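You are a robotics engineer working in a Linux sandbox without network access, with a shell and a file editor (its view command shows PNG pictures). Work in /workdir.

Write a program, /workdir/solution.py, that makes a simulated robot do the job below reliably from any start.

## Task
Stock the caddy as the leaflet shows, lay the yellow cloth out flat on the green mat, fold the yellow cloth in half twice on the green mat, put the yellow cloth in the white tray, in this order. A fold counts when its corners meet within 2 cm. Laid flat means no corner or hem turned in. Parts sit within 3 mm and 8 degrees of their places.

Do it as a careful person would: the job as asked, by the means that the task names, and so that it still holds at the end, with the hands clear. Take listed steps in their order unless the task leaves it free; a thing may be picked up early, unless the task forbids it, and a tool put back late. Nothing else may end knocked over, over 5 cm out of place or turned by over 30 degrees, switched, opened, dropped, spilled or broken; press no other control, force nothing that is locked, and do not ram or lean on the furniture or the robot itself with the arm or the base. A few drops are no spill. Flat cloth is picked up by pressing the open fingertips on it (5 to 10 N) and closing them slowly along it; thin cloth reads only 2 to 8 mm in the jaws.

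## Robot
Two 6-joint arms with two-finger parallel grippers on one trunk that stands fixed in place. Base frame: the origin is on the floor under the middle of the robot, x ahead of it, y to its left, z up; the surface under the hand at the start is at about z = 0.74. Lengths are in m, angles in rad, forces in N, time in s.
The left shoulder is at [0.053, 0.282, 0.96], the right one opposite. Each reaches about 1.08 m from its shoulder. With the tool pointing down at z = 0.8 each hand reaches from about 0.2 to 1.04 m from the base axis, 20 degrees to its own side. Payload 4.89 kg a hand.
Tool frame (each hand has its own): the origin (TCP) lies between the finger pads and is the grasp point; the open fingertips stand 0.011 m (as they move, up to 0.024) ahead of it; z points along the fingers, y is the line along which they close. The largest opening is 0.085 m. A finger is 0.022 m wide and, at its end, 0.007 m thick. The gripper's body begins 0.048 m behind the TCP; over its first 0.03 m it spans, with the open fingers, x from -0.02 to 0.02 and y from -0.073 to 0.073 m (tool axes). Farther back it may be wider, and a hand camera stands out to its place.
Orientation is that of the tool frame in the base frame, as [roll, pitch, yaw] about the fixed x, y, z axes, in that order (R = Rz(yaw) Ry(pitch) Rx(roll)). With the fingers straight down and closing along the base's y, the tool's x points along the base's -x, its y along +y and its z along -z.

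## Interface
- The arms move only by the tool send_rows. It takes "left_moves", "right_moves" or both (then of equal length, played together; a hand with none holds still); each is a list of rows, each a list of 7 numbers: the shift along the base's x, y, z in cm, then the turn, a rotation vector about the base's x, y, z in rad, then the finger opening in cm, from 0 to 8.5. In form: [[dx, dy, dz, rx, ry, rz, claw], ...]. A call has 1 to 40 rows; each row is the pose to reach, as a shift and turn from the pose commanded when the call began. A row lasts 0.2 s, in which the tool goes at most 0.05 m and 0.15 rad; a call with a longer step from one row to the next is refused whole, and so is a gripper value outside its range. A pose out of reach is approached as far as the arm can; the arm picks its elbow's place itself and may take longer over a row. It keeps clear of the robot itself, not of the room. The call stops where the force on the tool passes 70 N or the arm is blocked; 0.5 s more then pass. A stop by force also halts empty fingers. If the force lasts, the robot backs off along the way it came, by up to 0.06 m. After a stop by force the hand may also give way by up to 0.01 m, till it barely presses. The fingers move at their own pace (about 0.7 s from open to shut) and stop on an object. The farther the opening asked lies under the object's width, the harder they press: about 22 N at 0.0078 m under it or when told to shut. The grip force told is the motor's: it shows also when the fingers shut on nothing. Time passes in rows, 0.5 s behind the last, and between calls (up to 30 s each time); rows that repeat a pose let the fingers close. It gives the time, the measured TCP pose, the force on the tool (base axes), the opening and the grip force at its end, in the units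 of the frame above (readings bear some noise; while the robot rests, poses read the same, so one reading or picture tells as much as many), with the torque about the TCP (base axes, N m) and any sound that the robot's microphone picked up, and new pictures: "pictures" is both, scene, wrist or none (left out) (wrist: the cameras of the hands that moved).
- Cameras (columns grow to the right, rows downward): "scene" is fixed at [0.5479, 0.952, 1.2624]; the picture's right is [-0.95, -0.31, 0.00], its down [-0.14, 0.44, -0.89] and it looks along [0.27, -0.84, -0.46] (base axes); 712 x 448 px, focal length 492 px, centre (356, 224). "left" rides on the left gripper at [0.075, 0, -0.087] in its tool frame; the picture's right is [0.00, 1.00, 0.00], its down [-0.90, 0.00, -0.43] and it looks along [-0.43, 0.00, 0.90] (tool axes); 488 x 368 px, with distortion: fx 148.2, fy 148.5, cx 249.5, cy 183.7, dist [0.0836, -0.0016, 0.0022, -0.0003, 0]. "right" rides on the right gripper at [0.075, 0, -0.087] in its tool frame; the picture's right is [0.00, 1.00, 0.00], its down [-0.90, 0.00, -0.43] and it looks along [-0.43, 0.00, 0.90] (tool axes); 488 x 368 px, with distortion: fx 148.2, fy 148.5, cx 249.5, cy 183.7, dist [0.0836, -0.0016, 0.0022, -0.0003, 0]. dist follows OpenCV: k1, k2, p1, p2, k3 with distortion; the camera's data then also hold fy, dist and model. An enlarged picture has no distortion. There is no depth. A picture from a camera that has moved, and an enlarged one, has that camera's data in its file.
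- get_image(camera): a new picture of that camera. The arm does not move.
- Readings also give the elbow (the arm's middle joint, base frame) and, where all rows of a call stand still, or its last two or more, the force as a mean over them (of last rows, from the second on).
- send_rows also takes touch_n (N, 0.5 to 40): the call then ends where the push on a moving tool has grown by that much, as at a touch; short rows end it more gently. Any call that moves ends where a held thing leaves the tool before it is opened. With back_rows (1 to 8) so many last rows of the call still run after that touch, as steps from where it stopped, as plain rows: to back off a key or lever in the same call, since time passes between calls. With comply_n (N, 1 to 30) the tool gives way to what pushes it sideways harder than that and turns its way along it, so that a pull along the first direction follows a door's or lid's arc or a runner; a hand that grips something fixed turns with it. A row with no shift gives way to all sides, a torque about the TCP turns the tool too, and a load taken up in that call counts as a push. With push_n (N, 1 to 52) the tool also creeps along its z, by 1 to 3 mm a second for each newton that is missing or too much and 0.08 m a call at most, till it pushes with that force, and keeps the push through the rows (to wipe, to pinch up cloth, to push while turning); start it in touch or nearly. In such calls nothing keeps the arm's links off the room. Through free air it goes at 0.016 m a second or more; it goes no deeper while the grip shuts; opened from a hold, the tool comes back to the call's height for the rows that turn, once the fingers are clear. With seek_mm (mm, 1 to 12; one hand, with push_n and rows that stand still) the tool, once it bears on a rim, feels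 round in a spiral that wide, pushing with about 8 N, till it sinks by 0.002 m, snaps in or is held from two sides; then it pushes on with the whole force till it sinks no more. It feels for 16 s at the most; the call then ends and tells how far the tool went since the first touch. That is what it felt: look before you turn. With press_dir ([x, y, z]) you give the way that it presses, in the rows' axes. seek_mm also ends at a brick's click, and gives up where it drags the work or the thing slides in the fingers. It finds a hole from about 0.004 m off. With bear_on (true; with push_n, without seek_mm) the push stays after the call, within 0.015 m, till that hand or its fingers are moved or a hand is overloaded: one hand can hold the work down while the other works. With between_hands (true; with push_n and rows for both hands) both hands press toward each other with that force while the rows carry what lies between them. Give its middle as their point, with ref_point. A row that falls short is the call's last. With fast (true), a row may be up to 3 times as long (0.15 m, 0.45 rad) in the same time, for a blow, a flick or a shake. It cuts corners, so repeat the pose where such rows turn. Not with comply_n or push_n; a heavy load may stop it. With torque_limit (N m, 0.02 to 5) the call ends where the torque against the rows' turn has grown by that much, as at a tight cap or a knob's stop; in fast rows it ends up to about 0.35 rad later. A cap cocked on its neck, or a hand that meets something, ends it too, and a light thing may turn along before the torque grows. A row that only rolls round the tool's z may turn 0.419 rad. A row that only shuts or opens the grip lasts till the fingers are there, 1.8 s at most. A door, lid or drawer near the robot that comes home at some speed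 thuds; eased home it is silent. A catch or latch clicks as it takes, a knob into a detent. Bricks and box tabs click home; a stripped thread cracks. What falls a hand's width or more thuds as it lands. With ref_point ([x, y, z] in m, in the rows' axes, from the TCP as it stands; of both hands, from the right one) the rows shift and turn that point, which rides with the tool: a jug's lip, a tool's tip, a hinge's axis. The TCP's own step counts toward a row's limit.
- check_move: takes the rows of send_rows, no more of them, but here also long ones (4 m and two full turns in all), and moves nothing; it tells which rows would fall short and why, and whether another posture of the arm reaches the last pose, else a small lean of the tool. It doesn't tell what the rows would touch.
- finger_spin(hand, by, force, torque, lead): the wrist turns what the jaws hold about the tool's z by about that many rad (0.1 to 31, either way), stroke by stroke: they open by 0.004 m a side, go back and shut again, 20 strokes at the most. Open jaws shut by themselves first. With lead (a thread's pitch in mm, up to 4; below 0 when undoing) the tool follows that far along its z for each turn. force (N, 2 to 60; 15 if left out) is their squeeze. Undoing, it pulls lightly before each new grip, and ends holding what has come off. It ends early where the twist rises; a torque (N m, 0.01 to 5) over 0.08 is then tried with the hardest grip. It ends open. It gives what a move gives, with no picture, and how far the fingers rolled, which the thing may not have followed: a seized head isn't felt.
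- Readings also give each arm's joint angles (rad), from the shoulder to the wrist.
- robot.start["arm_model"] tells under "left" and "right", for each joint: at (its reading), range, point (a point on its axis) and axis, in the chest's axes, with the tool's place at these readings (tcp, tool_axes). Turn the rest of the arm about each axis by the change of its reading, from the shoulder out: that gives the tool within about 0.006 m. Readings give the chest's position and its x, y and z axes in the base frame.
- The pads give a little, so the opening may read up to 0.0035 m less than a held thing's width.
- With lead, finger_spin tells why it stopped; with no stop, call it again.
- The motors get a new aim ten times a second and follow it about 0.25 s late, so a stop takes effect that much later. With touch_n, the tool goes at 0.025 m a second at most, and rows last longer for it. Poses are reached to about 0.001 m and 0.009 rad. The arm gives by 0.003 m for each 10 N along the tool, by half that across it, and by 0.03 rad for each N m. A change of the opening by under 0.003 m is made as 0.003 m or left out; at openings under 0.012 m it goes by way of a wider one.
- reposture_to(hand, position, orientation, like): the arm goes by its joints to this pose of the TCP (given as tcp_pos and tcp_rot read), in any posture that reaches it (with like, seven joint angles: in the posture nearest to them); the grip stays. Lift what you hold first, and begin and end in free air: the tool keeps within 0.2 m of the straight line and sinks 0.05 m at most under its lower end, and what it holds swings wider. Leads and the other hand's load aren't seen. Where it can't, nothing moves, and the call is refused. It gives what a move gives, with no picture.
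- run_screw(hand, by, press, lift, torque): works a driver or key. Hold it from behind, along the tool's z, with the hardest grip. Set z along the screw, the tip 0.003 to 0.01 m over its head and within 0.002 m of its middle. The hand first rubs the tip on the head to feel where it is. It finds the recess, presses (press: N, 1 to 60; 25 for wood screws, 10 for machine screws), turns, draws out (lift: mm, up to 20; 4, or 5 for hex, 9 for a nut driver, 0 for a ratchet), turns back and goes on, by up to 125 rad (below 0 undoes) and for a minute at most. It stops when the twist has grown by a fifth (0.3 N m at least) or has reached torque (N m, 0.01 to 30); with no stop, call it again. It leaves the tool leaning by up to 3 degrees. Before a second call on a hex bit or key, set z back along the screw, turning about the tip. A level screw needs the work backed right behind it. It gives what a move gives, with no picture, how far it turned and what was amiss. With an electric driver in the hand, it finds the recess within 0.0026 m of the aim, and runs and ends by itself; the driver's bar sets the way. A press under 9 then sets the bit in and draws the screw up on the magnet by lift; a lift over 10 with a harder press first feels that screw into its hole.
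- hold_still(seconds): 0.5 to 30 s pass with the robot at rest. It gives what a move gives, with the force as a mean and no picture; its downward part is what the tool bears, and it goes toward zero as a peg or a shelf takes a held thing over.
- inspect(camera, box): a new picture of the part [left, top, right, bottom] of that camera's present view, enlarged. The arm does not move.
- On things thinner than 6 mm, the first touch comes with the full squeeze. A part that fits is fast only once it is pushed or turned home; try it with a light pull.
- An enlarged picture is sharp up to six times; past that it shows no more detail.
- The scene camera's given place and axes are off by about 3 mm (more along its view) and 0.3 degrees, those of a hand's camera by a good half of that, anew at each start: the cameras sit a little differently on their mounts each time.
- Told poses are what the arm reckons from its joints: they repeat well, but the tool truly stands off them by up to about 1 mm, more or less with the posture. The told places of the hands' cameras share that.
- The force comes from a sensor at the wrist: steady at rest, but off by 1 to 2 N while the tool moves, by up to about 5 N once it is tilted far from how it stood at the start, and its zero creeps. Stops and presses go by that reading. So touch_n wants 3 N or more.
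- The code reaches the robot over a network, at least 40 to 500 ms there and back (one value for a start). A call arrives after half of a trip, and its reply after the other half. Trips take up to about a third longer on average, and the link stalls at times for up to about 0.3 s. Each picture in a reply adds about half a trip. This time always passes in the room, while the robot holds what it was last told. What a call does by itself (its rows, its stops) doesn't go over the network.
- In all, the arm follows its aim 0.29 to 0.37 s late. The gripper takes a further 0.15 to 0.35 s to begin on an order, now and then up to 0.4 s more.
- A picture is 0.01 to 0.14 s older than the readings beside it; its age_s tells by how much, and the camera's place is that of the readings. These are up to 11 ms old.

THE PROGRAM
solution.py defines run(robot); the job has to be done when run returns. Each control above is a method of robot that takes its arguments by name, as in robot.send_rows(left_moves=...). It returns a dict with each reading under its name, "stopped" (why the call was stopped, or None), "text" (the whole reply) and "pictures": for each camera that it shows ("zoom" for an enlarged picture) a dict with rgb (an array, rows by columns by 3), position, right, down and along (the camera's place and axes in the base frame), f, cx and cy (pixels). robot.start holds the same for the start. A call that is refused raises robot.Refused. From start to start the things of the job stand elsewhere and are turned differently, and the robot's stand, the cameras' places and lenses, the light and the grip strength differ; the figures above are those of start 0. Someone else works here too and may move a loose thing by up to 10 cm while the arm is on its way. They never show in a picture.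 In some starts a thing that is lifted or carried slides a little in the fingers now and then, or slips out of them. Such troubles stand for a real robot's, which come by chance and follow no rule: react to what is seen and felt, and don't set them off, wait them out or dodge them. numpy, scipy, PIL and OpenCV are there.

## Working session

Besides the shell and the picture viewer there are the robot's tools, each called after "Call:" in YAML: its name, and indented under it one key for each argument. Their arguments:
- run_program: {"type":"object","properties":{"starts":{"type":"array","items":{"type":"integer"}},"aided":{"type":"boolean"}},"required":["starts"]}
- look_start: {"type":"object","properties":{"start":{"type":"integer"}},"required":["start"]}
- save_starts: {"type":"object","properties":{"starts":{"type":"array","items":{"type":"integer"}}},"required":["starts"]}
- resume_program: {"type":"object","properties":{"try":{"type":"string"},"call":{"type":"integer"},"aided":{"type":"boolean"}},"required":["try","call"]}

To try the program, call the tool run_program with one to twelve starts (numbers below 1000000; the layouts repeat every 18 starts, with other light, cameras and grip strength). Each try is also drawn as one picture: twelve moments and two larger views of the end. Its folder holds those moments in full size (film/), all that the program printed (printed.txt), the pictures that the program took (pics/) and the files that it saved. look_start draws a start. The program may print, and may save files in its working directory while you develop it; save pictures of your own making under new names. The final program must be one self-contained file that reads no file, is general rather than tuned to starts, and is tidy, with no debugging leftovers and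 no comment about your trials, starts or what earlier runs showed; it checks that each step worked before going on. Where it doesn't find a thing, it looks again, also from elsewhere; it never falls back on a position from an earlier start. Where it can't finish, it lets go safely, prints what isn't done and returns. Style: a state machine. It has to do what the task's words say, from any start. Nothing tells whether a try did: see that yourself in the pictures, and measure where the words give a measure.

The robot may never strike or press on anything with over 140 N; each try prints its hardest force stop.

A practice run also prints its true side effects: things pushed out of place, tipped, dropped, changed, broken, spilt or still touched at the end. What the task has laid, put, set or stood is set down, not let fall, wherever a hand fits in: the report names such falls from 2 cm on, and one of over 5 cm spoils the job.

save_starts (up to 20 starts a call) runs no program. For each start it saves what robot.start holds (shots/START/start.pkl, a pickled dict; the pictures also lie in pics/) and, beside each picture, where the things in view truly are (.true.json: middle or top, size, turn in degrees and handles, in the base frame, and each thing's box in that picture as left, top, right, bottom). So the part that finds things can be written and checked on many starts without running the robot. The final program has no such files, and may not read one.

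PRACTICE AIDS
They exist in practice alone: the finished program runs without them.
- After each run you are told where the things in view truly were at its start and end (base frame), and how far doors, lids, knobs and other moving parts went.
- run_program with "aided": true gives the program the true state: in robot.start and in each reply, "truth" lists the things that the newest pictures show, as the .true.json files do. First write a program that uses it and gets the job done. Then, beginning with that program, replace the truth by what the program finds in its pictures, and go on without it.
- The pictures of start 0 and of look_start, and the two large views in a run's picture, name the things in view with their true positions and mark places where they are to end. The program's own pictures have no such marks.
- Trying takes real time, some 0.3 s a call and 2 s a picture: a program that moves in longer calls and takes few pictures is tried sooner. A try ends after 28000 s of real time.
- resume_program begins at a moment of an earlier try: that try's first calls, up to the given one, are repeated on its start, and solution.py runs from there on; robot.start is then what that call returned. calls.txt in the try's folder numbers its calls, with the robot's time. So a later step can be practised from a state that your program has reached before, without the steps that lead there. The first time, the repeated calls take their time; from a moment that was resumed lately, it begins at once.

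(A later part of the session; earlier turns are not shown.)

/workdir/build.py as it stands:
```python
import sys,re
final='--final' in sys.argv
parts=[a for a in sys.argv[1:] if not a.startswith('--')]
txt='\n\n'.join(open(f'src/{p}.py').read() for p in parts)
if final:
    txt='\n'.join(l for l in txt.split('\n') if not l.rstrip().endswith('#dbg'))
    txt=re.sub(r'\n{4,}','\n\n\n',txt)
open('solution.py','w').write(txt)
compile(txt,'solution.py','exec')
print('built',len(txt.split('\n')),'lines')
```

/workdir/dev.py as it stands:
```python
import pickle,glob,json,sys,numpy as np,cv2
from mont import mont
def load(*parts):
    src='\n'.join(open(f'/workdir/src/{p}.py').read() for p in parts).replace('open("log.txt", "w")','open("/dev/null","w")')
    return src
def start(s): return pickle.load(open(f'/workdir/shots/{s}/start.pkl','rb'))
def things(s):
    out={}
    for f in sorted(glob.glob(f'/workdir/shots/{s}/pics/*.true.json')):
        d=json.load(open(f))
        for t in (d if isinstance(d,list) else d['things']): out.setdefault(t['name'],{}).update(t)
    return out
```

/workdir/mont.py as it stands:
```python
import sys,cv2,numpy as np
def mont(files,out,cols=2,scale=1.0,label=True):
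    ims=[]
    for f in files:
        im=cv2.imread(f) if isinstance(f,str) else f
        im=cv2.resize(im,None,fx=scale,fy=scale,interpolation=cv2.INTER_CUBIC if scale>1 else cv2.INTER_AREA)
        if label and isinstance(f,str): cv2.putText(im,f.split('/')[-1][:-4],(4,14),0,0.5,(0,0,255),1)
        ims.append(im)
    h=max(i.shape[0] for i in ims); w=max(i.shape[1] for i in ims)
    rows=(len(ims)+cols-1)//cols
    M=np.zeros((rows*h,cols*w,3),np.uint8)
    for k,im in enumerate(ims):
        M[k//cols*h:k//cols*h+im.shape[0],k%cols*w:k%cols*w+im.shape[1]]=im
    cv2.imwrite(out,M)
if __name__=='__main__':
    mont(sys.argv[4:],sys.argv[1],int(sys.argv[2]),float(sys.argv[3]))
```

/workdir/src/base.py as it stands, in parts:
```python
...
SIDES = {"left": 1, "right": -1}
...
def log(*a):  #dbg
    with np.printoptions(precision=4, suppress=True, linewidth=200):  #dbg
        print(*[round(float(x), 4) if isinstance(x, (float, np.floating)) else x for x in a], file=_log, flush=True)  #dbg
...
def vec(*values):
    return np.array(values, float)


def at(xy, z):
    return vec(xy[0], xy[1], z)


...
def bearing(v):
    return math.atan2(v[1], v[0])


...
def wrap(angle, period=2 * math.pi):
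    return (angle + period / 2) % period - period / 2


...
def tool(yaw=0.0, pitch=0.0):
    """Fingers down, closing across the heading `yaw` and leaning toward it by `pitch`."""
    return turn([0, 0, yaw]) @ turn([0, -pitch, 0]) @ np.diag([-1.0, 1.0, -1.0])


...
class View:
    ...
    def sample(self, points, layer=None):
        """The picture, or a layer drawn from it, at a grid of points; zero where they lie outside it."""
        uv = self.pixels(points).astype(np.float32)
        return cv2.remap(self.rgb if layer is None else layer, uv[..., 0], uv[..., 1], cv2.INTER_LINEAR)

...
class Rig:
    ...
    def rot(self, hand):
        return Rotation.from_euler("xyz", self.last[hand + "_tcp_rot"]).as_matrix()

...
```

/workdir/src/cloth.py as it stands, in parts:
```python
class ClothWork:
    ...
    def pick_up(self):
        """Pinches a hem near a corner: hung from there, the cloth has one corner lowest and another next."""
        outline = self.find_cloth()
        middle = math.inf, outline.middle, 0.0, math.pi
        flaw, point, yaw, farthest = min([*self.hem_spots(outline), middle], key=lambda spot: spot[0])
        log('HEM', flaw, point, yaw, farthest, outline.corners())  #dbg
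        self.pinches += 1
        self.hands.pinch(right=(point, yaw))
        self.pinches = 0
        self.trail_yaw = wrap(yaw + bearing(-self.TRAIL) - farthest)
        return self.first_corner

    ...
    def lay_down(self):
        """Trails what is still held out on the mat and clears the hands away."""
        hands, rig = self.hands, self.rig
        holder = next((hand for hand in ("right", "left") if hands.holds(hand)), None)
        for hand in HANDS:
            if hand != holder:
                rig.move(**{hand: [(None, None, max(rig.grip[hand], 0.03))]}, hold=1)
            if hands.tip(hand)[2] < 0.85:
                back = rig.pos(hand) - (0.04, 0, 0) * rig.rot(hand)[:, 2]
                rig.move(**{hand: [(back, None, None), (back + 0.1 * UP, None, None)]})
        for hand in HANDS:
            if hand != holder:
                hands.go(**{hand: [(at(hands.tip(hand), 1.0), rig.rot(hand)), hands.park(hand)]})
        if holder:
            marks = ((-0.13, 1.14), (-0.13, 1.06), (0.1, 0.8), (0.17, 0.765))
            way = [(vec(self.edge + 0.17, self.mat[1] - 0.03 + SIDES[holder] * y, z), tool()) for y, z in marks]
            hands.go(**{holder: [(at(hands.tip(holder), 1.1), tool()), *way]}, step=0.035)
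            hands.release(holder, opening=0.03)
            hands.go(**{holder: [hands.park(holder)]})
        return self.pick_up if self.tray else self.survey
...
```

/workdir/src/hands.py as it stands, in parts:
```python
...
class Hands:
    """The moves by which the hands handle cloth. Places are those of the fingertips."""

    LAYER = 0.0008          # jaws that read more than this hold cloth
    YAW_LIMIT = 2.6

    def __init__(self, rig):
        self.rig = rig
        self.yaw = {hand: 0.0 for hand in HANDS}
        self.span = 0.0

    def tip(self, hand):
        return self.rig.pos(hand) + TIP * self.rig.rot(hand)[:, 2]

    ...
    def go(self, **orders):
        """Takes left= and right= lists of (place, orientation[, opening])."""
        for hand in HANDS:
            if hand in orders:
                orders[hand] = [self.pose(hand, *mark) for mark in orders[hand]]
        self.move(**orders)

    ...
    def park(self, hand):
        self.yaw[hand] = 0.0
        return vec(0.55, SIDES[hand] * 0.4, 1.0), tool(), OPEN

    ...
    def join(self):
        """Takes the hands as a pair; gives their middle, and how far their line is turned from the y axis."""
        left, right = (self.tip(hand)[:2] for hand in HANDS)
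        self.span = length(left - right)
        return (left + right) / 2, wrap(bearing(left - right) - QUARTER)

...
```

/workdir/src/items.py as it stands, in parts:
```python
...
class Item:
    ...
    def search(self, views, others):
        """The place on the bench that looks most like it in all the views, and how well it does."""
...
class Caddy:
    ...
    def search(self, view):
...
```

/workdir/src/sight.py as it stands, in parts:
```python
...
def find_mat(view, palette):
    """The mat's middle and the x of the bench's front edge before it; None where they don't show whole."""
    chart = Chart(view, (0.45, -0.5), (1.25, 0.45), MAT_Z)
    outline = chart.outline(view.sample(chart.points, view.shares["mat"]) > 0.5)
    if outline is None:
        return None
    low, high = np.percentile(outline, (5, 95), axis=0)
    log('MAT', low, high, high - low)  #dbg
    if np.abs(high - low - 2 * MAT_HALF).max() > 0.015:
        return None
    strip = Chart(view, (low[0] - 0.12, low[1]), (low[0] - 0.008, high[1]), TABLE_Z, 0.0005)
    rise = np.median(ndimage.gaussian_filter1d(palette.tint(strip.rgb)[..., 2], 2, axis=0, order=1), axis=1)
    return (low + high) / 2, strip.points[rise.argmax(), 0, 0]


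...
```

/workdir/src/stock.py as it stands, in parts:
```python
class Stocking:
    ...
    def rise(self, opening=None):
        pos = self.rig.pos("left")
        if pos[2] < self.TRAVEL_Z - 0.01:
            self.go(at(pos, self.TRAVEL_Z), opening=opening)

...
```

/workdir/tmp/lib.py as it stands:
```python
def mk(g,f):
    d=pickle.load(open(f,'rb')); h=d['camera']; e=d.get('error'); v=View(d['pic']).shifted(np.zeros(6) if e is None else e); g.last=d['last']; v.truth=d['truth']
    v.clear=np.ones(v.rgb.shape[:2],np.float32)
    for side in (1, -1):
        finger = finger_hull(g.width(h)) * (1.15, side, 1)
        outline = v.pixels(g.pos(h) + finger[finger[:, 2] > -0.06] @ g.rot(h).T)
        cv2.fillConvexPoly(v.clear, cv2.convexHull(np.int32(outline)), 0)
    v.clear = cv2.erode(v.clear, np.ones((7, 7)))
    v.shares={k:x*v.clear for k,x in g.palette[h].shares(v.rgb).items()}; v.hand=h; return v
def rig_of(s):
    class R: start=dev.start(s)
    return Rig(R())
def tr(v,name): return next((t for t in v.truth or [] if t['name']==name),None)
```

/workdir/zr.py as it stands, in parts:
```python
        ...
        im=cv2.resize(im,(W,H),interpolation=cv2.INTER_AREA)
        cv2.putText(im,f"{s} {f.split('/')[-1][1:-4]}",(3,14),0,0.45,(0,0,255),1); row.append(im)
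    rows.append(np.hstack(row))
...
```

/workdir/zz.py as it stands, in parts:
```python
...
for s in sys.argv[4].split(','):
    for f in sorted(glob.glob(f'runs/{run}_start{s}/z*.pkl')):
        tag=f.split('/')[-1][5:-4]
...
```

View /workdir/tmp/m.png

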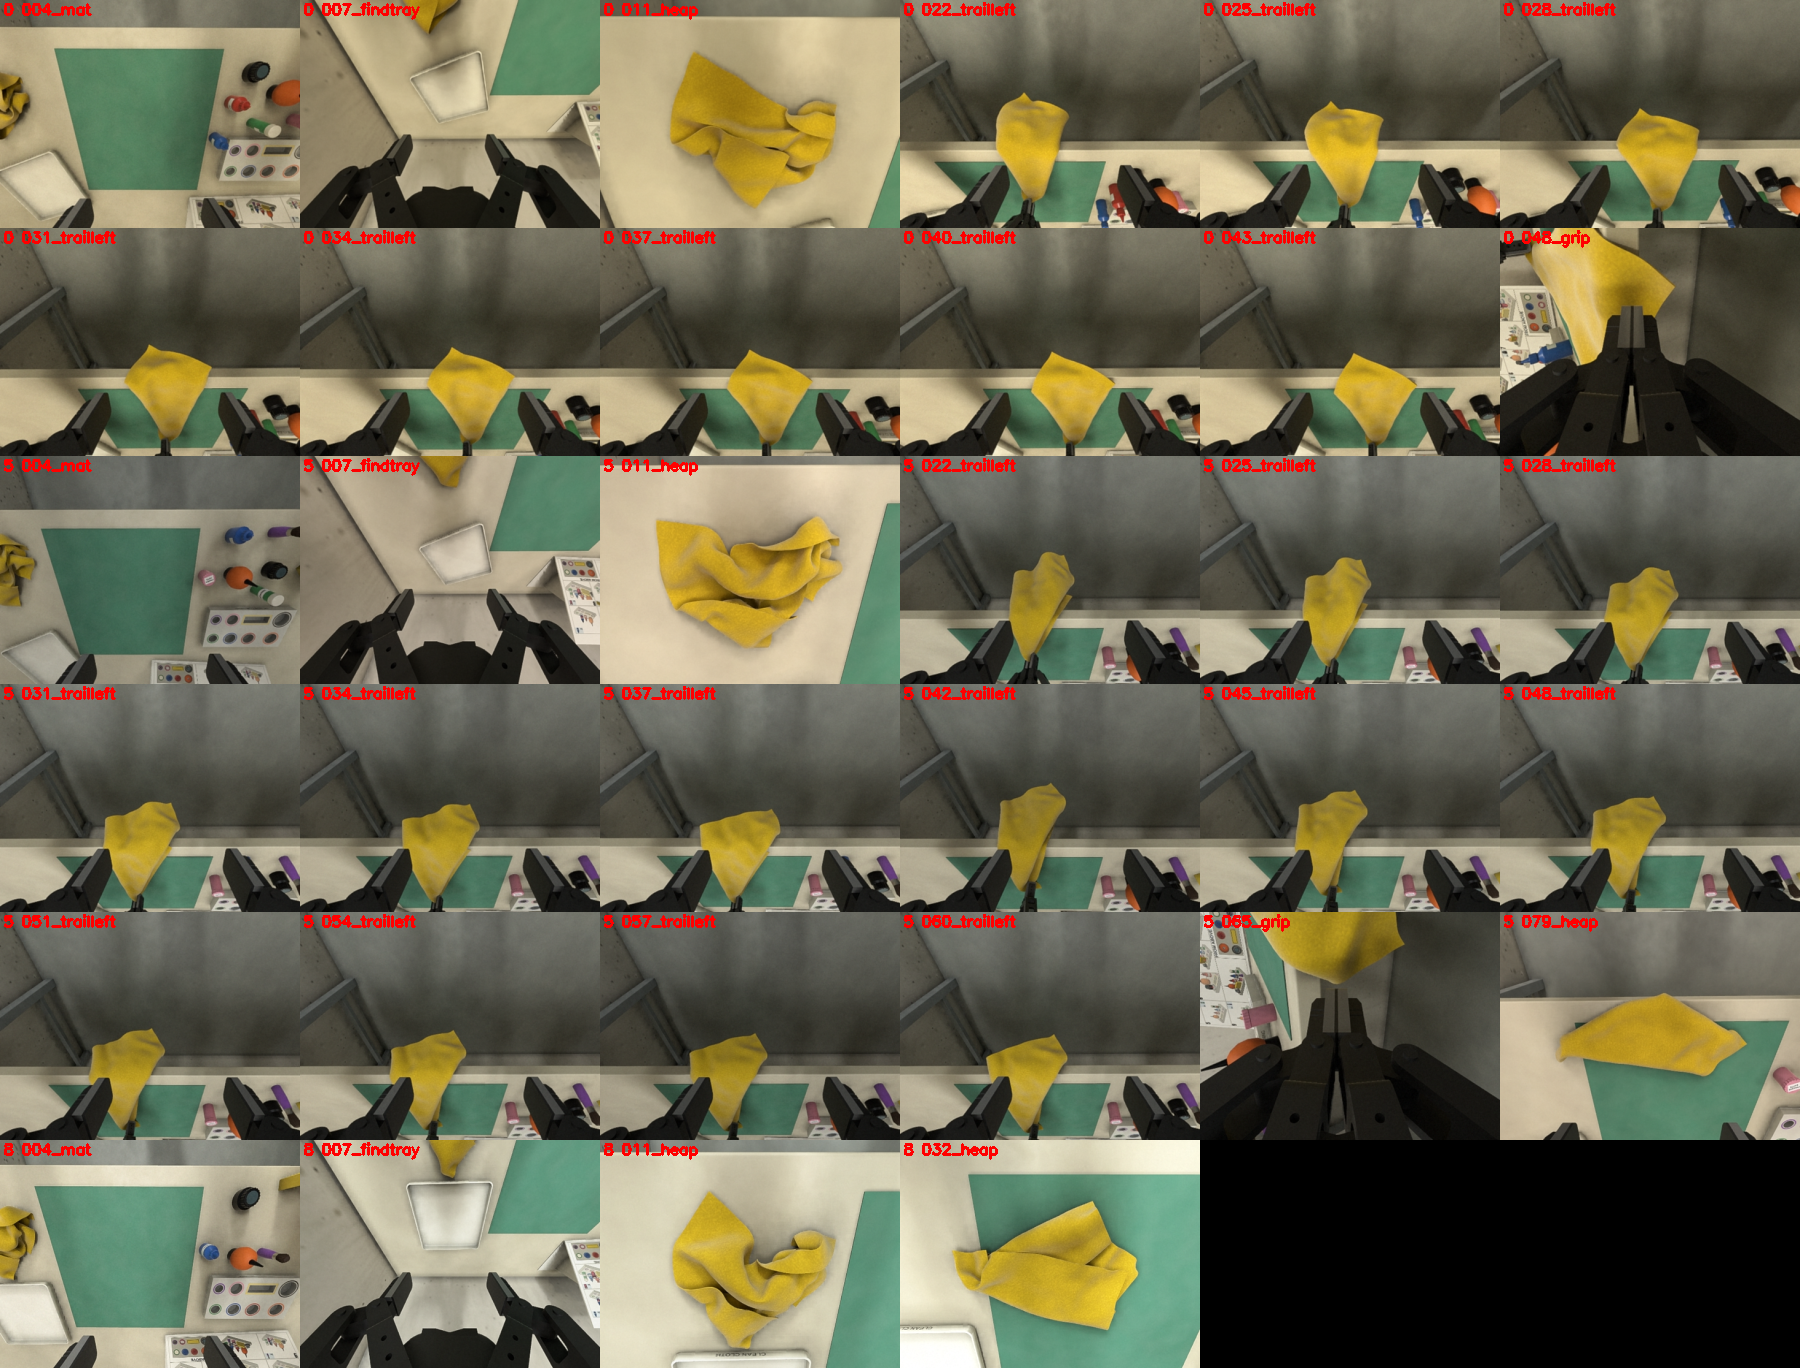

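```bash
cd /workdir && python3 - <<'E'
import re
def sub(f,a,b):
    s=open(f).read(); assert s.count(a)==1,(f,a,s.count(a)); open(f,'w').write(s.replace(a,b))
sub('src/sight.py','''    return (low + high) / 2, strip.points[rise.argmax(), 0, 0]
''','''    rise *= ndimage.minimum_filter1d(view.sample(strip.points, view.clear).min(1), 21)
    return ((low + high) / 2, strip.points[rise.argmax(), 0, 0]) if rise.max() > 0.02 else None
''')
sub('src/hands.py','YAW_LIMIT = 2.6','YAW_LIMIT = 2.1')
sub('src/cloth.py','''        log('HEM', flaw''','''        flips = [y for y in (yaw, wrap(yaw + math.pi)) if abs(y) < 2.6]
        yaw = min(flips, key=lambda y: abs(wrap(y + bearing(-self.TRAIL) - farthest - 0.5)))
        log('HEM', flaw''')
sub('src/cloth.py','''hands.go(**{hand: [(at(hands.tip(hand), 1.0), rig.rot(hand)), hands.park(hand)]})''','''aside = vec(self.edge - 0.06, hands.tip(hand)[1] + SIDES[hand] * 0.1, 0.92)
                hands.go(**{hand: [(aside, tool()), hands.park(hand)]})''')
E
cat > tmp/sub.py <<'E'
def sub(f,a,b):
    f='src/'+f+'.py'; s=open(f).read(); assert s.count(a)==1,(f,a,s.count(a)); open(f,'w').write(s.replace(a,b))
E
cat > tmp/t10.py <<'E'
import dev, numpy as np, glob
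exec(dev.load('base','colour','sight')); exec(open('tmp/lib.py').read())
for s in (0,5,8):
    g=rig_of(s); v=mk(g,sorted(glob.glob(f'runs/031_start{s}/z*_mat.pkl'))[0]); print(find_mat(v,g.palette['left']))
E
python3 - < tmp/t10.py; python3 build.py base colour items sight hands cloth exp21
```

```text
(array([ 0.821 , -0.0235]), np.float64(0.5979999999999907))
(array([ 0.8665, -0.0685]), np.float64(0.6429999999999907))
(array([ 0.8205, -0.068 ]), np.float64(0.5979999999999905))
built 1181 lines
```

```bash
cd /workdir && python3 - <<'E'
import sys; sys.path.insert(0,'tmp')
from sub import sub
sub('sight','strip.points[rise.argmax(), 0, 0]) if','strip.points[rise.argmax(), 0, 0] - 0.002) if')
E
python3 build.py base colour items sight hands cloth exp21
```

```text
built 1181 lines
```

Call:
run_program:
  starts: [0,1,4,5,8,9]
  aided: true

```text
start 0: the program ran to its end; ended at 189 s after 111 calls; force stops 0; side effects: optics cloth is still touched; picture: runs/032_start0/film.png
truly, at the start (base frame, m): air blower middle [0.714, 0.305, 0.802], turned -87.0 degrees; acetone dropper middle [0.736, 0.206, 0.785], turned 82.0 degrees; alcohol dropper middle [0.827, 0.185, 0.785], turned 103.0 degrees; swab tube middle [0.786, 0.275, 0.787], turned 131.0 degrees; inspection loupe middle [0.674, 0.237, 0.763], turned -80.0 degrees; lens tissue pack middle [0.709, 0.521, 0.771], turned 114.0 degrees; finger cot tub middle [0.777, 0.381, 0.765], turned -3.0 degrees; lens brush middle [0.696, 0.436, 0.786], turned -100.0 degrees; yellow cloth middle [0.731, -0.386, 0.759], its own corners [[0.697, -0.3, 0.741], [0.743, -0.351, 0.741], [0.735, -0.356, 0.778], [0.627, -0.472, 0.741]], 29% lying open; green mat top [0.82, -0.02, 0.742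], turned -90.0 degrees; white tray top [0.999, -0.338, 0.744], turned -70.0 degrees; white tray middle [0.999, -0.338, 0.752], turned -70.0 degrees; cleaning caddy middle [0.89, 0.34, 0.754], turned -90.0 degrees
truly, at the end (base frame, m): air blower middle [0.714, 0.305, 0.802], turned -87.0 degrees; acetone dropper middle [0.736, 0.206, 0.785], turned 82.0 degrees; alcohol dropper middle [0.827, 0.185, 0.785], turned 103.0 degrees; swab tube middle [0.786, 0.275, 0.787], turned 131.0 degrees; inspection loupe middle [0.674, 0.237, 0.763], turned -80.0 degrees; lens tissue pack middle [0.709, 0.521, 0.771], turned 114.0 degrees; finger cot tub middle [0.777, 0.381, 0.765], turned -3.0 degrees; lens brush middle [0.696, 0.436, 0.786], turned -100.0 degrees; yellow cloth middle [0.787, -0.111, 0.755], its own corners [[0.791, -0.234, 0.752], [0.71, -0.095, 0.745], [0.749, 0.03, 0.748], [0.741, -0.211, 0.741]], 33% lying open; cleaning caddy middle [0.89, 0.34, 0.754], turned -90.0 degrees; white tray middle [0.999, -0.338, 0.752], turned -70.0 degrees; leaflet middle [1.128, 0.355, 0.873], turned -88.0 degrees
FAIL second_corner the second corner doesn't trail open
FAIL second_corner the cloth doesn't show
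time 189.2

start 1: the program ran to its end; ended at 264 s after 159 calls; force stops 0; side effects: optics cloth is still touched; picture: runs/032_start1/film.png
truly, at the start (base frame, m): air blower middle [0.829, 0.534, 0.802], turned 78.0 degrees; acetone dropper middle [0.76, 0.582, 0.785], turned 126.0 degrees; alcohol dropper middle [0.748, 0.435, 0.785], turned -114.0 degrees; swab tube middle [0.816, 0.217, 0.787], turned 15.0 degrees; inspection loupe middle [0.782, 0.289, 0.763], turned -80.0 degrees; lens tissue pack middle [0.706, 0.213, 0.771], turned -151.0 degrees; finger cot tub middle [0.784, 0.362, 0.765], turned 28.0 degrees; lens brush middle [0.805, 0.416, 0.786], turned -81.0 degrees; yellow cloth middle [0.774, -0.375, 0.757], its own corners [[0.737, -0.29, 0.75], [0.803, -0.334, 0.741], [0.824, -0.336, 0.752], [0.682, -0.425, 0.741]], 24% lying open; white tray top [1.061, -0.327, 0.744], turned -83.0 degrees
truly, at the end (base frame, m): air blower middle [0.829, 0.534, 0.802], turned 78.0 degrees; acetone dropper middle [0.76, 0.582, 0.785], turned 126.0 degrees; alcohol dropper middle [0.748, 0.435, 0.785], turned -114.0 degrees; swab tube middle [0.816, 0.217, 0.787], turned 15.0 degrees; inspection loupe middle [0.782, 0.289, 0.763], turned -80.0 degrees; lens tissue pack middle [0.706, 0.213, 0.771], turned -151.0 degrees; finger cot tub middle [0.784, 0.362, 0.765], turned 28.0 degrees; lens brush middle [0.805, 0.416, 0.786], turned -81.0 degrees; yellow cloth middle [0.774, -0.123, 0.747], its own corners [[0.628, -0.095, 0.741], [0.809, 0.07, 0.777], [0.675, -0.172, 0.746], [0.784, -0.285, 0.752]], 50% lying open; green mat top [0.87, -0.02, 0.742], turned -90.0 degrees; white tray top [1.061, -0.327, 0.744],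 turned -83.0 degrees; cleaning caddy middle [0.94, 0.34, 0.754], turned -90.0 degrees
FAIL lay_out stopped in row 5 (left hand): the held thing left 
FAIL second_corner the second corner doesn't trail open
time 264.0

start 4: the program ran to its end; ended at 292 s after 178 calls; force stops 0; side effects: none; picture: runs/032_start4/film.png
truly, at the start (base frame, m): air blower middle [0.719, 0.278, 0.802], turned -97.0 degrees; acetone dropper middle [0.621, 0.379, 0.785], turned -100.0 degrees; alcohol dropper middle [0.65, 0.483, 0.785], turned 34.0 degrees; swab tube middle [0.785, 0.213, 0.787], turned 52.0 degrees; inspection loupe middle [0.705, 0.195, 0.763], turned -122.0 degrees; lens tissue pack middle [0.751, 0.44, 0.771], turned -11.0 degrees; finger cot tub middle [0.765, 0.13, 0.765], turned -42.0 degrees; lens brush middle [0.629, 0.302, 0.786], turned -92.0 degrees; yellow cloth middle [0.708, -0.403, 0.758], its own corners [[0.668, -0.313, 0.741], [0.75, -0.349, 0.743], [0.763, -0.375, 0.75], [0.599, -0.436, 0.741]], 27% lying open; green mat top [0.82, -0.07, 0.742], turned -90.0 degrees; white tray top [1.015, -0.374, 0.744], turned -79.0 degrees
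truly, at the end (base frame, m): air blower middle [0.719, 0.278, 0.802], turned -97.0 degrees; acetone dropper middle [0.621, 0.379, 0.785], turned -100.0 degrees; alcohol dropper middle [0.65, 0.483, 0.785], turned 34.0 degrees; swab tube middle [0.785, 0.213, 0.787], turned 52.0 degrees; inspection loupe middle [0.705, 0.195, 0.763], turned -122.0 degrees; lens tissue pack middle [0.751, 0.44, 0.771], turned -11.0 degrees; finger cot tub middle [0.765, 0.13, 0.765], turned -42.0 degrees; lens brush middle [0.629, 0.302, 0.786], turned -92.0 degrees; yellow cloth middle [0.75, -0.087, 0.744], its own corners [[0.651, 0.084, 0.743], [0.915, 0.027, 0.759], [0.87, -0.245, 0.743], [0.58, -0.201, 0.732]], 93% lying open; green mat top [0.82, -0.07, 0.742], turned -90.0 degrees; white tray top [1.015, -0.374, 0.744], turned -79.0 degrees
FAIL second_corner the cloth doesn't show
FAIL lay_out the cloth's end doesn't overhang as it should
time 291.3

start 5: the program ran to its end; ended at 421 s after 211 calls; force stops 0; side effects: optics cloth is still touched; picture: runs/032_start5/film.png
truly, at the start (base frame, m): air blower middle [0.781, 0.209, 0.802], turned -16.0 degrees; acetone dropper middle [0.707, 0.46, 0.785], turned -130.0 degrees; alcohol dropper middle [0.695, 0.191, 0.785], turned 140.0 degrees; swab tube middle [0.823, 0.289, 0.787], turned 0.0 degrees; inspection loupe middle [0.771, 0.308, 0.763], turned -100.0 degrees; lens tissue pack middle [0.785, 0.409, 0.771], turned 47.0 degrees; finger cot tub middle [0.786, 0.14, 0.765], turned -67.0 degrees; lens brush middle [0.689, 0.284, 0.786], turned -109.0 degrees; yellow cloth middle [0.771, -0.395, 0.758], its own corners [[0.725, -0.301, 0.741], [0.796, -0.323, 0.744], [0.807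, -0.346, 0.767], [0.696, -0.52, 0.741]], 31% lying open; green mat top [0.87, -0.07, 0.742], turned -90.0 degrees; white tray top [1.092, -0.367, 0.744], turned -68.0 degrees
truly, at the end (base frame, m): air blower middle [0.781, 0.209, 0.802], turned -16.0 degrees; acetone dropper middle [0.707, 0.46, 0.785], turned -130.0 degrees; alcohol dropper middle [0.695, 0.191, 0.785], turned 140.0 degrees; swab tube middle [0.823, 0.289, 0.787], turned 0.0 degrees; inspection loupe middle [0.771, 0.308, 0.763], turned -100.0 degrees; lens tissue pack middle [0.785, 0.409, 0.771], turned 47.0 degrees; finger cot tub middle [0.786, 0.14, 0.765], turned -67.0 degrees; lens brush middle [0.689, 0.284, 0.786], turned -109.0 degrees; yellow cloth middle [0.769, -0.021, 0.762], its own corners [[0.743, -0.105, 0.749], [0.782, -0.063, 0.743], [0.763, -0.048, 0.743], [0.687, -0.059, 0.746]], 21% lying open; green mat top [0.87, -0.07, 0.742], turned -90.0 degrees; white tray top [1.092, -0.367, 0.744], turned -68.0 degrees; cleaning caddy middle [0.94, 0.29, 0.754], turned -90.0 degrees; white tray middle [1.092, -0.367, 0.752], turned -68.0 degrees; leaflet middle [1.19, 0.207, 0.873], turned -93.0 degrees
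FAIL put_away the right hand fell short
FAIL first_corner no corner trails open
time 420.5

start 8: the program ran to its end; ended at 212 s after 131 calls; force stops 0; side effects: optics cloth is still touched; picture: runs/032_start8/film.png
truly, at the start (base frame, m): air blower middle [0.771, 0.219, 0.802], turned -117.0 degrees; acetone dropper middle [0.771, 0.43, 0.785], turned -159.0 degrees; alcohol dropper middle [0.758, 0.141, 0.785], turned -93.0 degrees; swab tube middle [0.733, 0.493, 0.787], turned -97.0 degrees; inspection loupe middle [0.654, 0.203, 0.763], turned -70.0 degrees; lens tissue pack middle [0.618, 0.311, 0.771], turned 104.0 degrees; finger cot tub middle [0.683, 0.374, 0.765], turned -55.0 degrees; lens brush middle [0.764, 0.288, 0.786], turned -69.0 degrees; yellow cloth middle [0.733, -0.369, 0.759], its own corners [[0.694, -0.279, 0.741], [0.772, -0.318, 0.742], [0.783, -0.343, 0.754], [0.63, -0.43, 0.741]], 28% lying open; green mat top [0.82, -0.07, 0.742], turned -90.0 degrees; white tray top [0.958, -0.396, 0.744], turned -89.0 degrees
truly, at the end (base frame, m): air blower middle [0.771, 0.219, 0.802], turned -117.0 degrees; acetone dropper middle [0.771, 0.43, 0.785], turned -159.0 degrees; alcohol dropper middle [0.758, 0.141, 0.785], turned -93.0 degrees; swab tube middle [0.733, 0.493, 0.787], turned -97.0 degrees; inspection loupe middle [0.654, 0.203, 0.763], turned -70.0 degrees; lens tissue pack middle [0.618, 0.311, 0.771], turned 104.0 degrees; finger cot tub middle [0.683, 0.374, 0.765], turned -55.0 degrees; lens brush middle [0.764, 0.288, 0.786], turned -69.0 degrees; yellow cloth middle [0.724, -0.138, 0.75], its own corners [[0.606, -0.178, 0.741], [0.741, -0.281, 0.741], [0.698, -0.036,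 0.754], [0.768, 0.035, 0.774]], 42% lying open; green mat top [0.82, -0.07, 0.742], turned -90.0 degrees; white tray top [0.958, -0.396, 0.744], turned -89.0 degrees; cleaning caddy middle [0.89, 0.29, 0.754], turned -90.0 degrees; leaflet middle [1.123, 0.267, 0.873], turned -87.0 degrees
FAIL second_corner the second corner doesn't trail open
FAIL second_corner the second corner doesn't trail open
time 212.0

start 9: the program ran to its end; ended at 333 s after 185 calls; force stops 0; side effects: optics cloth is still touched; picture: runs/032_start9/film.png
truly, at the start (base frame, m): air blower middle [0.709, 0.272, 0.802], turned 57.0 degrees; acetone dropper middle [0.805, 0.45, 0.785], turned -109.0 degrees; alcohol dropper middle [0.752, 0.354, 0.785], turned 64.0 degrees; swab tube middle [0.7, 0.594, 0.787], turned 168.0 degrees; inspection loupe middle [0.832, 0.269, 0.763], turned 149.0 degrees; lens tissue pack middle [0.827, 0.598, 0.771], turned 101.0 degrees; finger cot tub middle [0.727, 0.415, 0.765], turned 109.0 degrees; lens brush middle [0.819, 0.521, 0.786], turned -87.0 degrees; yellow cloth middle [0.787, -0.271, 0.758], its own corners [[0.751, -0.176, 0.741], [0.821, -0.203, 0.743], [0.835, -0.226, 0.755], [0.692, -0.365, 0.741]], 26% lying open; green mat top [0.87, 0.03, 0.742], turned -90.0 degrees; white tray top [1.056, -0.307, 0.744], turned -88.0 degrees
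truly, at the end (base frame, m): air blower middle [0.709, 0.272, 0.802], turned 57.0 degrees; acetone dropper middle [0.805, 0.45, 0.785], turned -109.0 degrees; alcohol dropper middle [0.752, 0.354, 0.785], turned 64.0 degrees; swab tube middle [0.7, 0.594, 0.787], turned 168.0 degrees; inspection loupe middle [0.832, 0.269, 0.763], turned 149.0 degrees; lens tissue pack middle [0.827, 0.598, 0.771], turned 101.0 degrees; finger cot tub middle [0.727, 0.415, 0.765], turned 109.0 degrees; lens brush middle [0.819, 0.521, 0.786], turned -87.0 degrees; yellow cloth middle [0.776, 0.013, 0.744], its own corners [[0.631, -0.06, 0.737], [0.925, -0.056, 0.743], [0.925, -0.048, 0.743], [0.63, -0.059, 0.735]], 51% lying open; green mat top [0.87, 0.03, 0.742], turned -90.0 degrees; white tray top [1.056, -0.307, 0.744], turned -88.0 degrees; cleaning caddy middle [0.94, 0.39, 0.754], turned -90.0 degrees; leaflet middle [1.203, 0.294, 0.873], turned -91.0 degrees; white tray middle [1.056, -0.307, 0.752], turned -88.0 degrees
FAIL second_corner the second corner doesn't trail open
FAIL fold_once the left hand fell short
time 332.7
```

```bash
cd /workdir; cat > sm.py <<'E'
# sm.py run starts : compact summary
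import sys,re
for s in sys.argv[2].split(','):
    out=[];oh=[]
    for l in open(f'runs/{sys.argv[1]}_start{s}/log.txt'):
        l=l.rstrip()
        if l.startswith('overhang'): oh.append(str(round(1000*float(l.split()[1])))); continue
        if l.startswith(('  #','   cloth','MAT','BENCH','TRAY')): continue
        if l.startswith('STATE'):
            if l.split()[1] in sys.argv[3:]: out.append('\n   ['+l[6:]+']')
            continue
        if oh: out.append('oh '+','.join(oh)); oh=[]
        if l.startswith('HEM '): out.append('\n  HEM %.1f'%float(l.split()[1])); continue
        if l.startswith('CORNER'): m=re.search(r'(-?[\d.]+) *\] (a\d+ b[\d.]+).*\) ([\d.]+)',l); out.append(f'C y{m[1]} {m[2]} d{float(m[3]):.2f}'); continue
        if l.startswith('RES'): out.append('\n   '+re.sub(r'\[\[.*\]\]','',l)); continue
        l=re.sub(r"['{}:]|left'|right'",'',l); l=re.sub(r' +',' ',l)
        out.append(l[:110])
    print('==',s,' | '.join(out))
E
python3 sm.py 032 0,1,4,5,8,9; grep -h -B1 '^FAIL.*short' runs/032_start{5,9}/log.txt | cut -c1-330; cat > zl.py <<'E'
# zl.py run width cols starts tags : pictures in order; of a run of equal tags only the first and last
import sys,glob,pickle,cv2,numpy as np
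from mont import mont
run,W,cols=sys.argv[1],int(sys.argv[2]),int(sys.argv[3]); ims=[]
tags=sys.argv[5].split(',')
for s in sys.argv[4].split(','):
    fs=sorted(glob.glob(f'runs/{run}_start{s}/z*.pkl'),key=lambda f:int(f.split('/')[-1][1:].split('_')[0])); tg=[f.split('/')[-1].split('_',1)[1][:-4] for f in fs]
    for i,(f,t) in enumerate(zip(fs,tg)):
        last=i+1==len(fs) or tg[i+1]!=t; first=i==0 or tg[i-1]!=t
        if not (t in tags or (t+'-' in tags and last) or (t+'+' in tags and (first or last))): continue
        im=pickle.load(open(f,'rb'))['pic']['rgb'][:,:,::-1].copy()
        if im.shape[1]>500: im=im[:,62:650]
        im=cv2.resize(im,(W,int(W*0.762)),interpolation=cv2.INTER_AREA)
        cv2.putText(im,f"{s} {f.split('/')[-1][1:-4]}",(3,14),0,0.45,(0,0,255),1); ims.append(im)
mont(ims,'tmp/m.png',cols,1.0)
E
python3 zl.py 032 240 8 0,1,4,5,8,9 trailleft-,hangCP,trailright+
```

```text
== 0 SPINE -1 | 
  HEM -0.2 | PINCH 0.0028 | oh 100,85,67,55,27 | C y-0.017 a105 b0.5 d0.33 | EDGE 0.002 | SPAN PC 0.3421 | oh 12 | C y-0.084 a79 b2.6 d0.23 | FAIL second_corner the second corner doesnt trail open | 
  HEM 3.2 | PINCH 0.0032 | oh 60,45,36,22 | C y0.006 a110 b2.3 d0.25 | EDGE 0.002 | SPAN PC 0.2508 | FAIL second_corner the cloth doesnt show
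== 1 SPINE -1 | 
  HEM 1.4 | PINCH 0.0022 | oh 102,84,68,55,40,20 | C y0.044 a100 b1.4 d0.34 | EDGE 0.0015 | SPAN PC 0.3618 | oh 51,45,38,32 | C y-0.064 a70 b2.8 d0.28 | EDGE 0.0015 | SPAN CD 0.265 True | HEMEND [np.float64(0.012373539272583667), np.float64(0.027202410882225747)] | FAIL lay_out stopped in row 5 (left hand) the held thing left the tool; the commanded pose is now the measured | 
  HEM 0.5 | PINCH 0.003 | oh 84,72,70,48,30 | C y0.015 a82 b1.5 d0.32 | EDGE 0.0015 | SPAN PC 0.3271 | oh 12 | C y-0.099 a86 b1.8 d0.24 | FAIL second_corner the second corner doesnt trail open
== 4 SPINE -1 | 
  HEM 0.8 | PINCH 0.0024 | oh 102,74,54,44,20 | C y0.053 a70 b5.1 d0.34 | oh 92,71,48,27 | C y0.053 a62 b4.7 d0.32 | oh 81,42,29 | C y-0.021 a101 b3.3 d0.26 | EDGE 0.0035 | SPAN PC 0.2743 | FAIL second_corner the cloth doesnt show | 
  HEM 1.0 | PINCH 0.0019 | oh 108,81,56,49,43,38,28 | C y0.026 a79 b0.1 d0.36 | EDGE 0.0016 | SPAN PC 0.3731 | oh 39,35,31 | C y-0.145 a78 b2.2 d0.28 | EDGE 0.0016 | SPAN CD 0.2786 True | HEMEND [np.float64(-0.05448331412923335), np.float64(0.020215695283503865)] | FAIL lay_out the cloths end doesnt overhang as it should
== 5 SPINE -1 | 
  HEM 0.9 | PINCH 0.0023 | oh 89,72,56,52,36,20 | C y0.003 a90 b1.2 d0.32 | EDGE 0.0017 | SPAN PC 0.3616 | oh 58,52,44,34,26 | C y-0.091 a89 b1.2 d0.28 | EDGE 0.0017 | SPAN CD 0.2698 True | HEMEND [np.float64(0.027041011294486217), np.float64(0.026959795345077864)] | EDGE 0.002, 0.0017 | 
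   RES flat [293, 296, 298, 298, 417, 421]  1.0 0.749 | SHEET Sheet([ 0.866 -0.071] L[296. 295. 298. 297.] b4.9 r0.9) | PINCH 0.0023, 0.0023 | SPAN F 0.2793 | 
   RES fold1 [4, 7, 287, 291, 294, 298]  0.49 0.748 | SHEET Sheet([ 0.77 -0.047] L[150. 296. 147. 296.] b6.3 r0.7) | OVER [0.0213 0.0173] | EDGE 0.0023, 0.0023 | 
   RES fold2 [3, 4, 6, 9, 10, 12]  0.24 0.761 | SHEET Sheet([ 0.844 -0.046] L[151. 147. 152. 149.] b3.4 r0.4) | TOWGRIP 0.0036 | FAIL put_away the right hand fell short | 
  HEM 3.2 | PINCH 0.0033 | oh -18 | C y0.024 a69 b7.5 d0.19 | oh -17 | C y-0.009 a61 b4.0 d0.18 | oh -38 | C y0.022 a112 b0.4 d0.16 | oh -30 | C y-0.103 a71 b4.8 d0.10 | oh -29 | C y-0.072 a125 b0.5 d0.14 | FAIL first_corner no corner trails open
== 8 SPINE 1 | 
  HEM -0.3 | PINCH 0.0025 | oh 100,70,57,33,17 | C y0.06 a71 b5.4 d0.34 | oh 92,71,66,28 | C y0.038 a75 b4.0 d0.33 | EDGE 0.0015 | SPAN PC 0.3328 | oh 5 | C y-0.149 a93 b0.5 d0.24 | FAIL second_corner the second corner doesnt trail open | 
  HEM 0.4 | PINCH 0.0025 | oh 96,75,65,57,30 | C y0.01 a95 b4.5 d0.34 | EDGE 0.0019 | SPAN PC 0.3524 | oh -11 | C y-0.178 a88 b0.8 d0.25 | FAIL second_corner the second corner doesnt trail open
== 9 SPINE 1 | 
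  HEM 0.8 | PINCH 0.0033 | oh 95,77,66,52,27 | C y0.023 a92 b0.7 d0.32 | EDGE 0.0017 | SPAN PC 0.3389 | oh -7 | C y-0.058 a95 b1.5 d0.24 | FAIL second_corner the second corner doesnt trail open | 
  HEM 0.2 | PINCH 0.0023 | oh 100,81,70,50,35,26 | C y0.029 a81 b0.6 d0.33 | EDGE 0.0017 | SPAN PC 0.331 | oh 56,51,43,33,25 | C y0.005 a86 b0.1 d0.28 | EDGE 0.0017 | SPAN CD 0.2668 True | HEMEND [np.float64(0.021231894857584144), np.float64(0.03089305399472131)] | EDGE 0.0017, 0.002 | 
   RES flat [295, 296, 298, 299, 417, 423]  0.99 0.747 | SHEET Sheet([0.871 0.029] L[295. 299. 296. 296.] b3.5 r0.7) | PINCH 0.0023, 0.0023 | SPAN F 0.2777 | FAIL fold_once the left hand fell short
  #166 t=303.3 r:[1.1276, -0.3914, 0.7751] F[1.4, 1.9, 4.4] w0.0036 g8.3 right hand out of reach, approached as far as the arm can: row 12 (row 12: joint 3 at its end (1 is at the shoulder); short by 0.004 m and 0.07 rad)
FAIL put_away the right hand fell short
--
  #184 t=332.7 l:[0.6335, 0.0885, 0.7788] F[1.3, -2.5, 3.3] w0.0205 g0.0 r:[0.8755, 0.0897, 0.7903] F[-2.1, -2.3, 3.8] w0.0205 g0.1 left hand out of reach, approached as far as the arm can: row 1 (row 1: the arm would meet the other arm; short by 0.025 m and 0.0 rad)
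FAIL fold_once the left hand fell short
```

View /workdir/tmp/m.png

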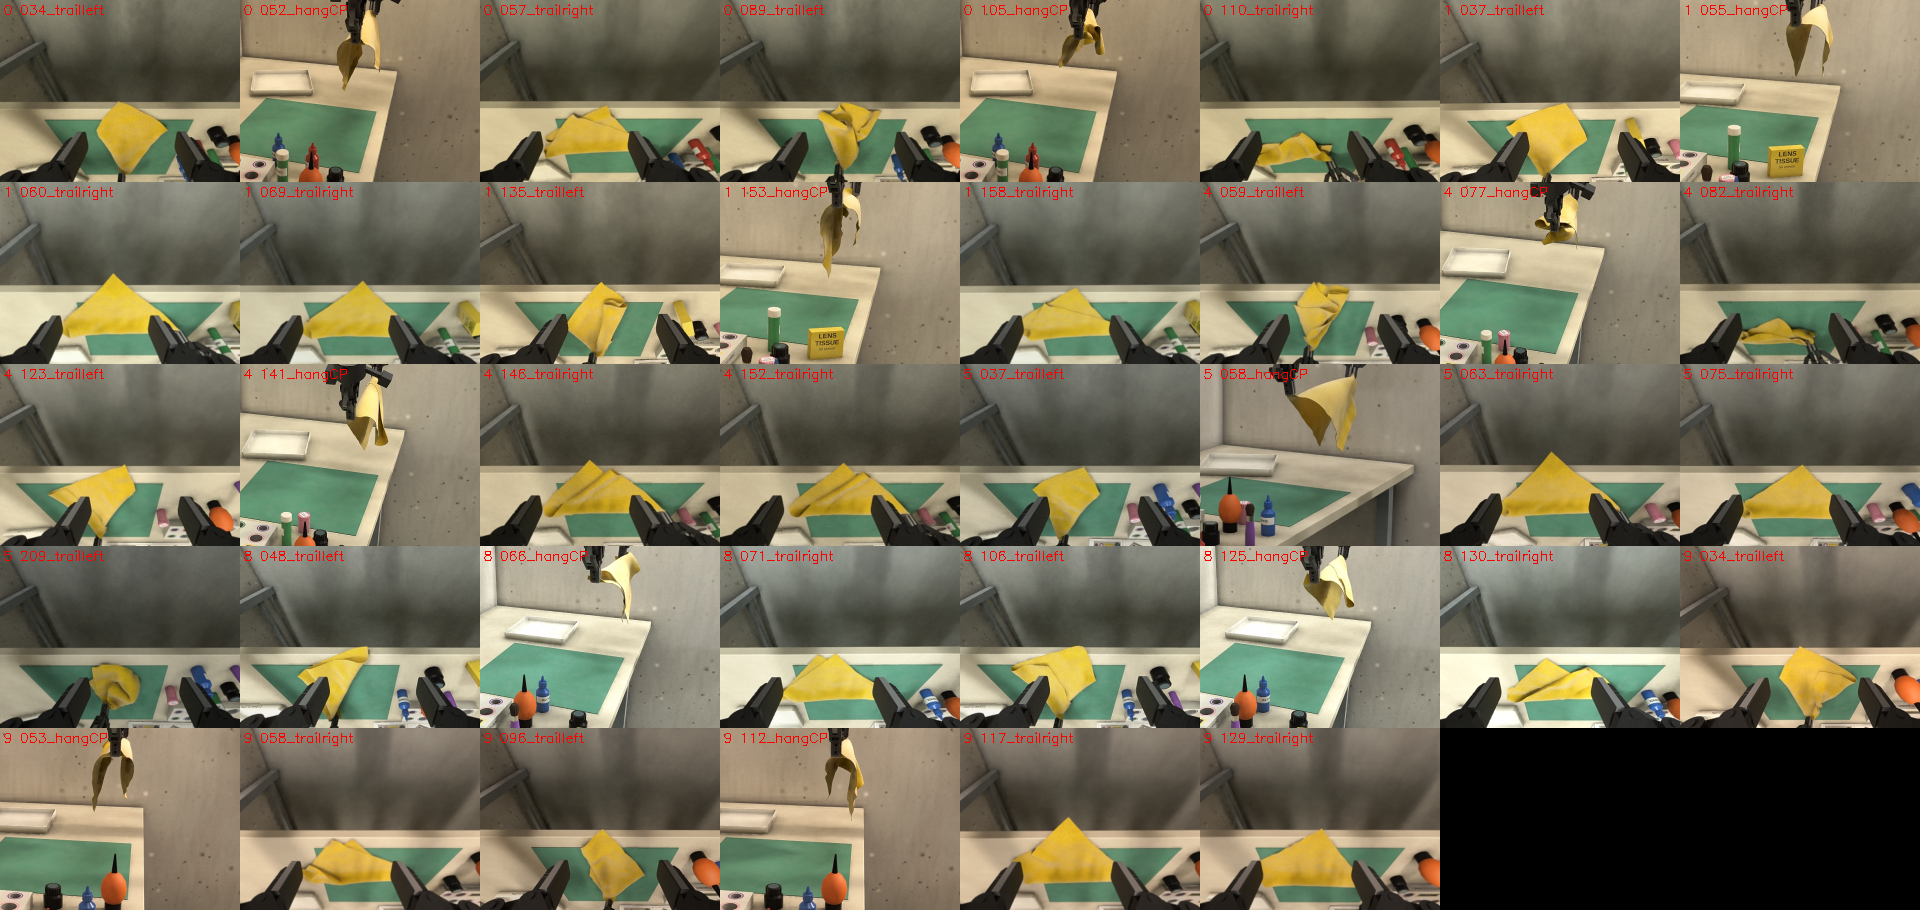

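```bash
cd /workdir && python3 zl.py 032 270 7 1,4,5,9 grip,hangCD,hem,flat,fold1,fold2,towgrip,tow
```

```text
(no output)
```

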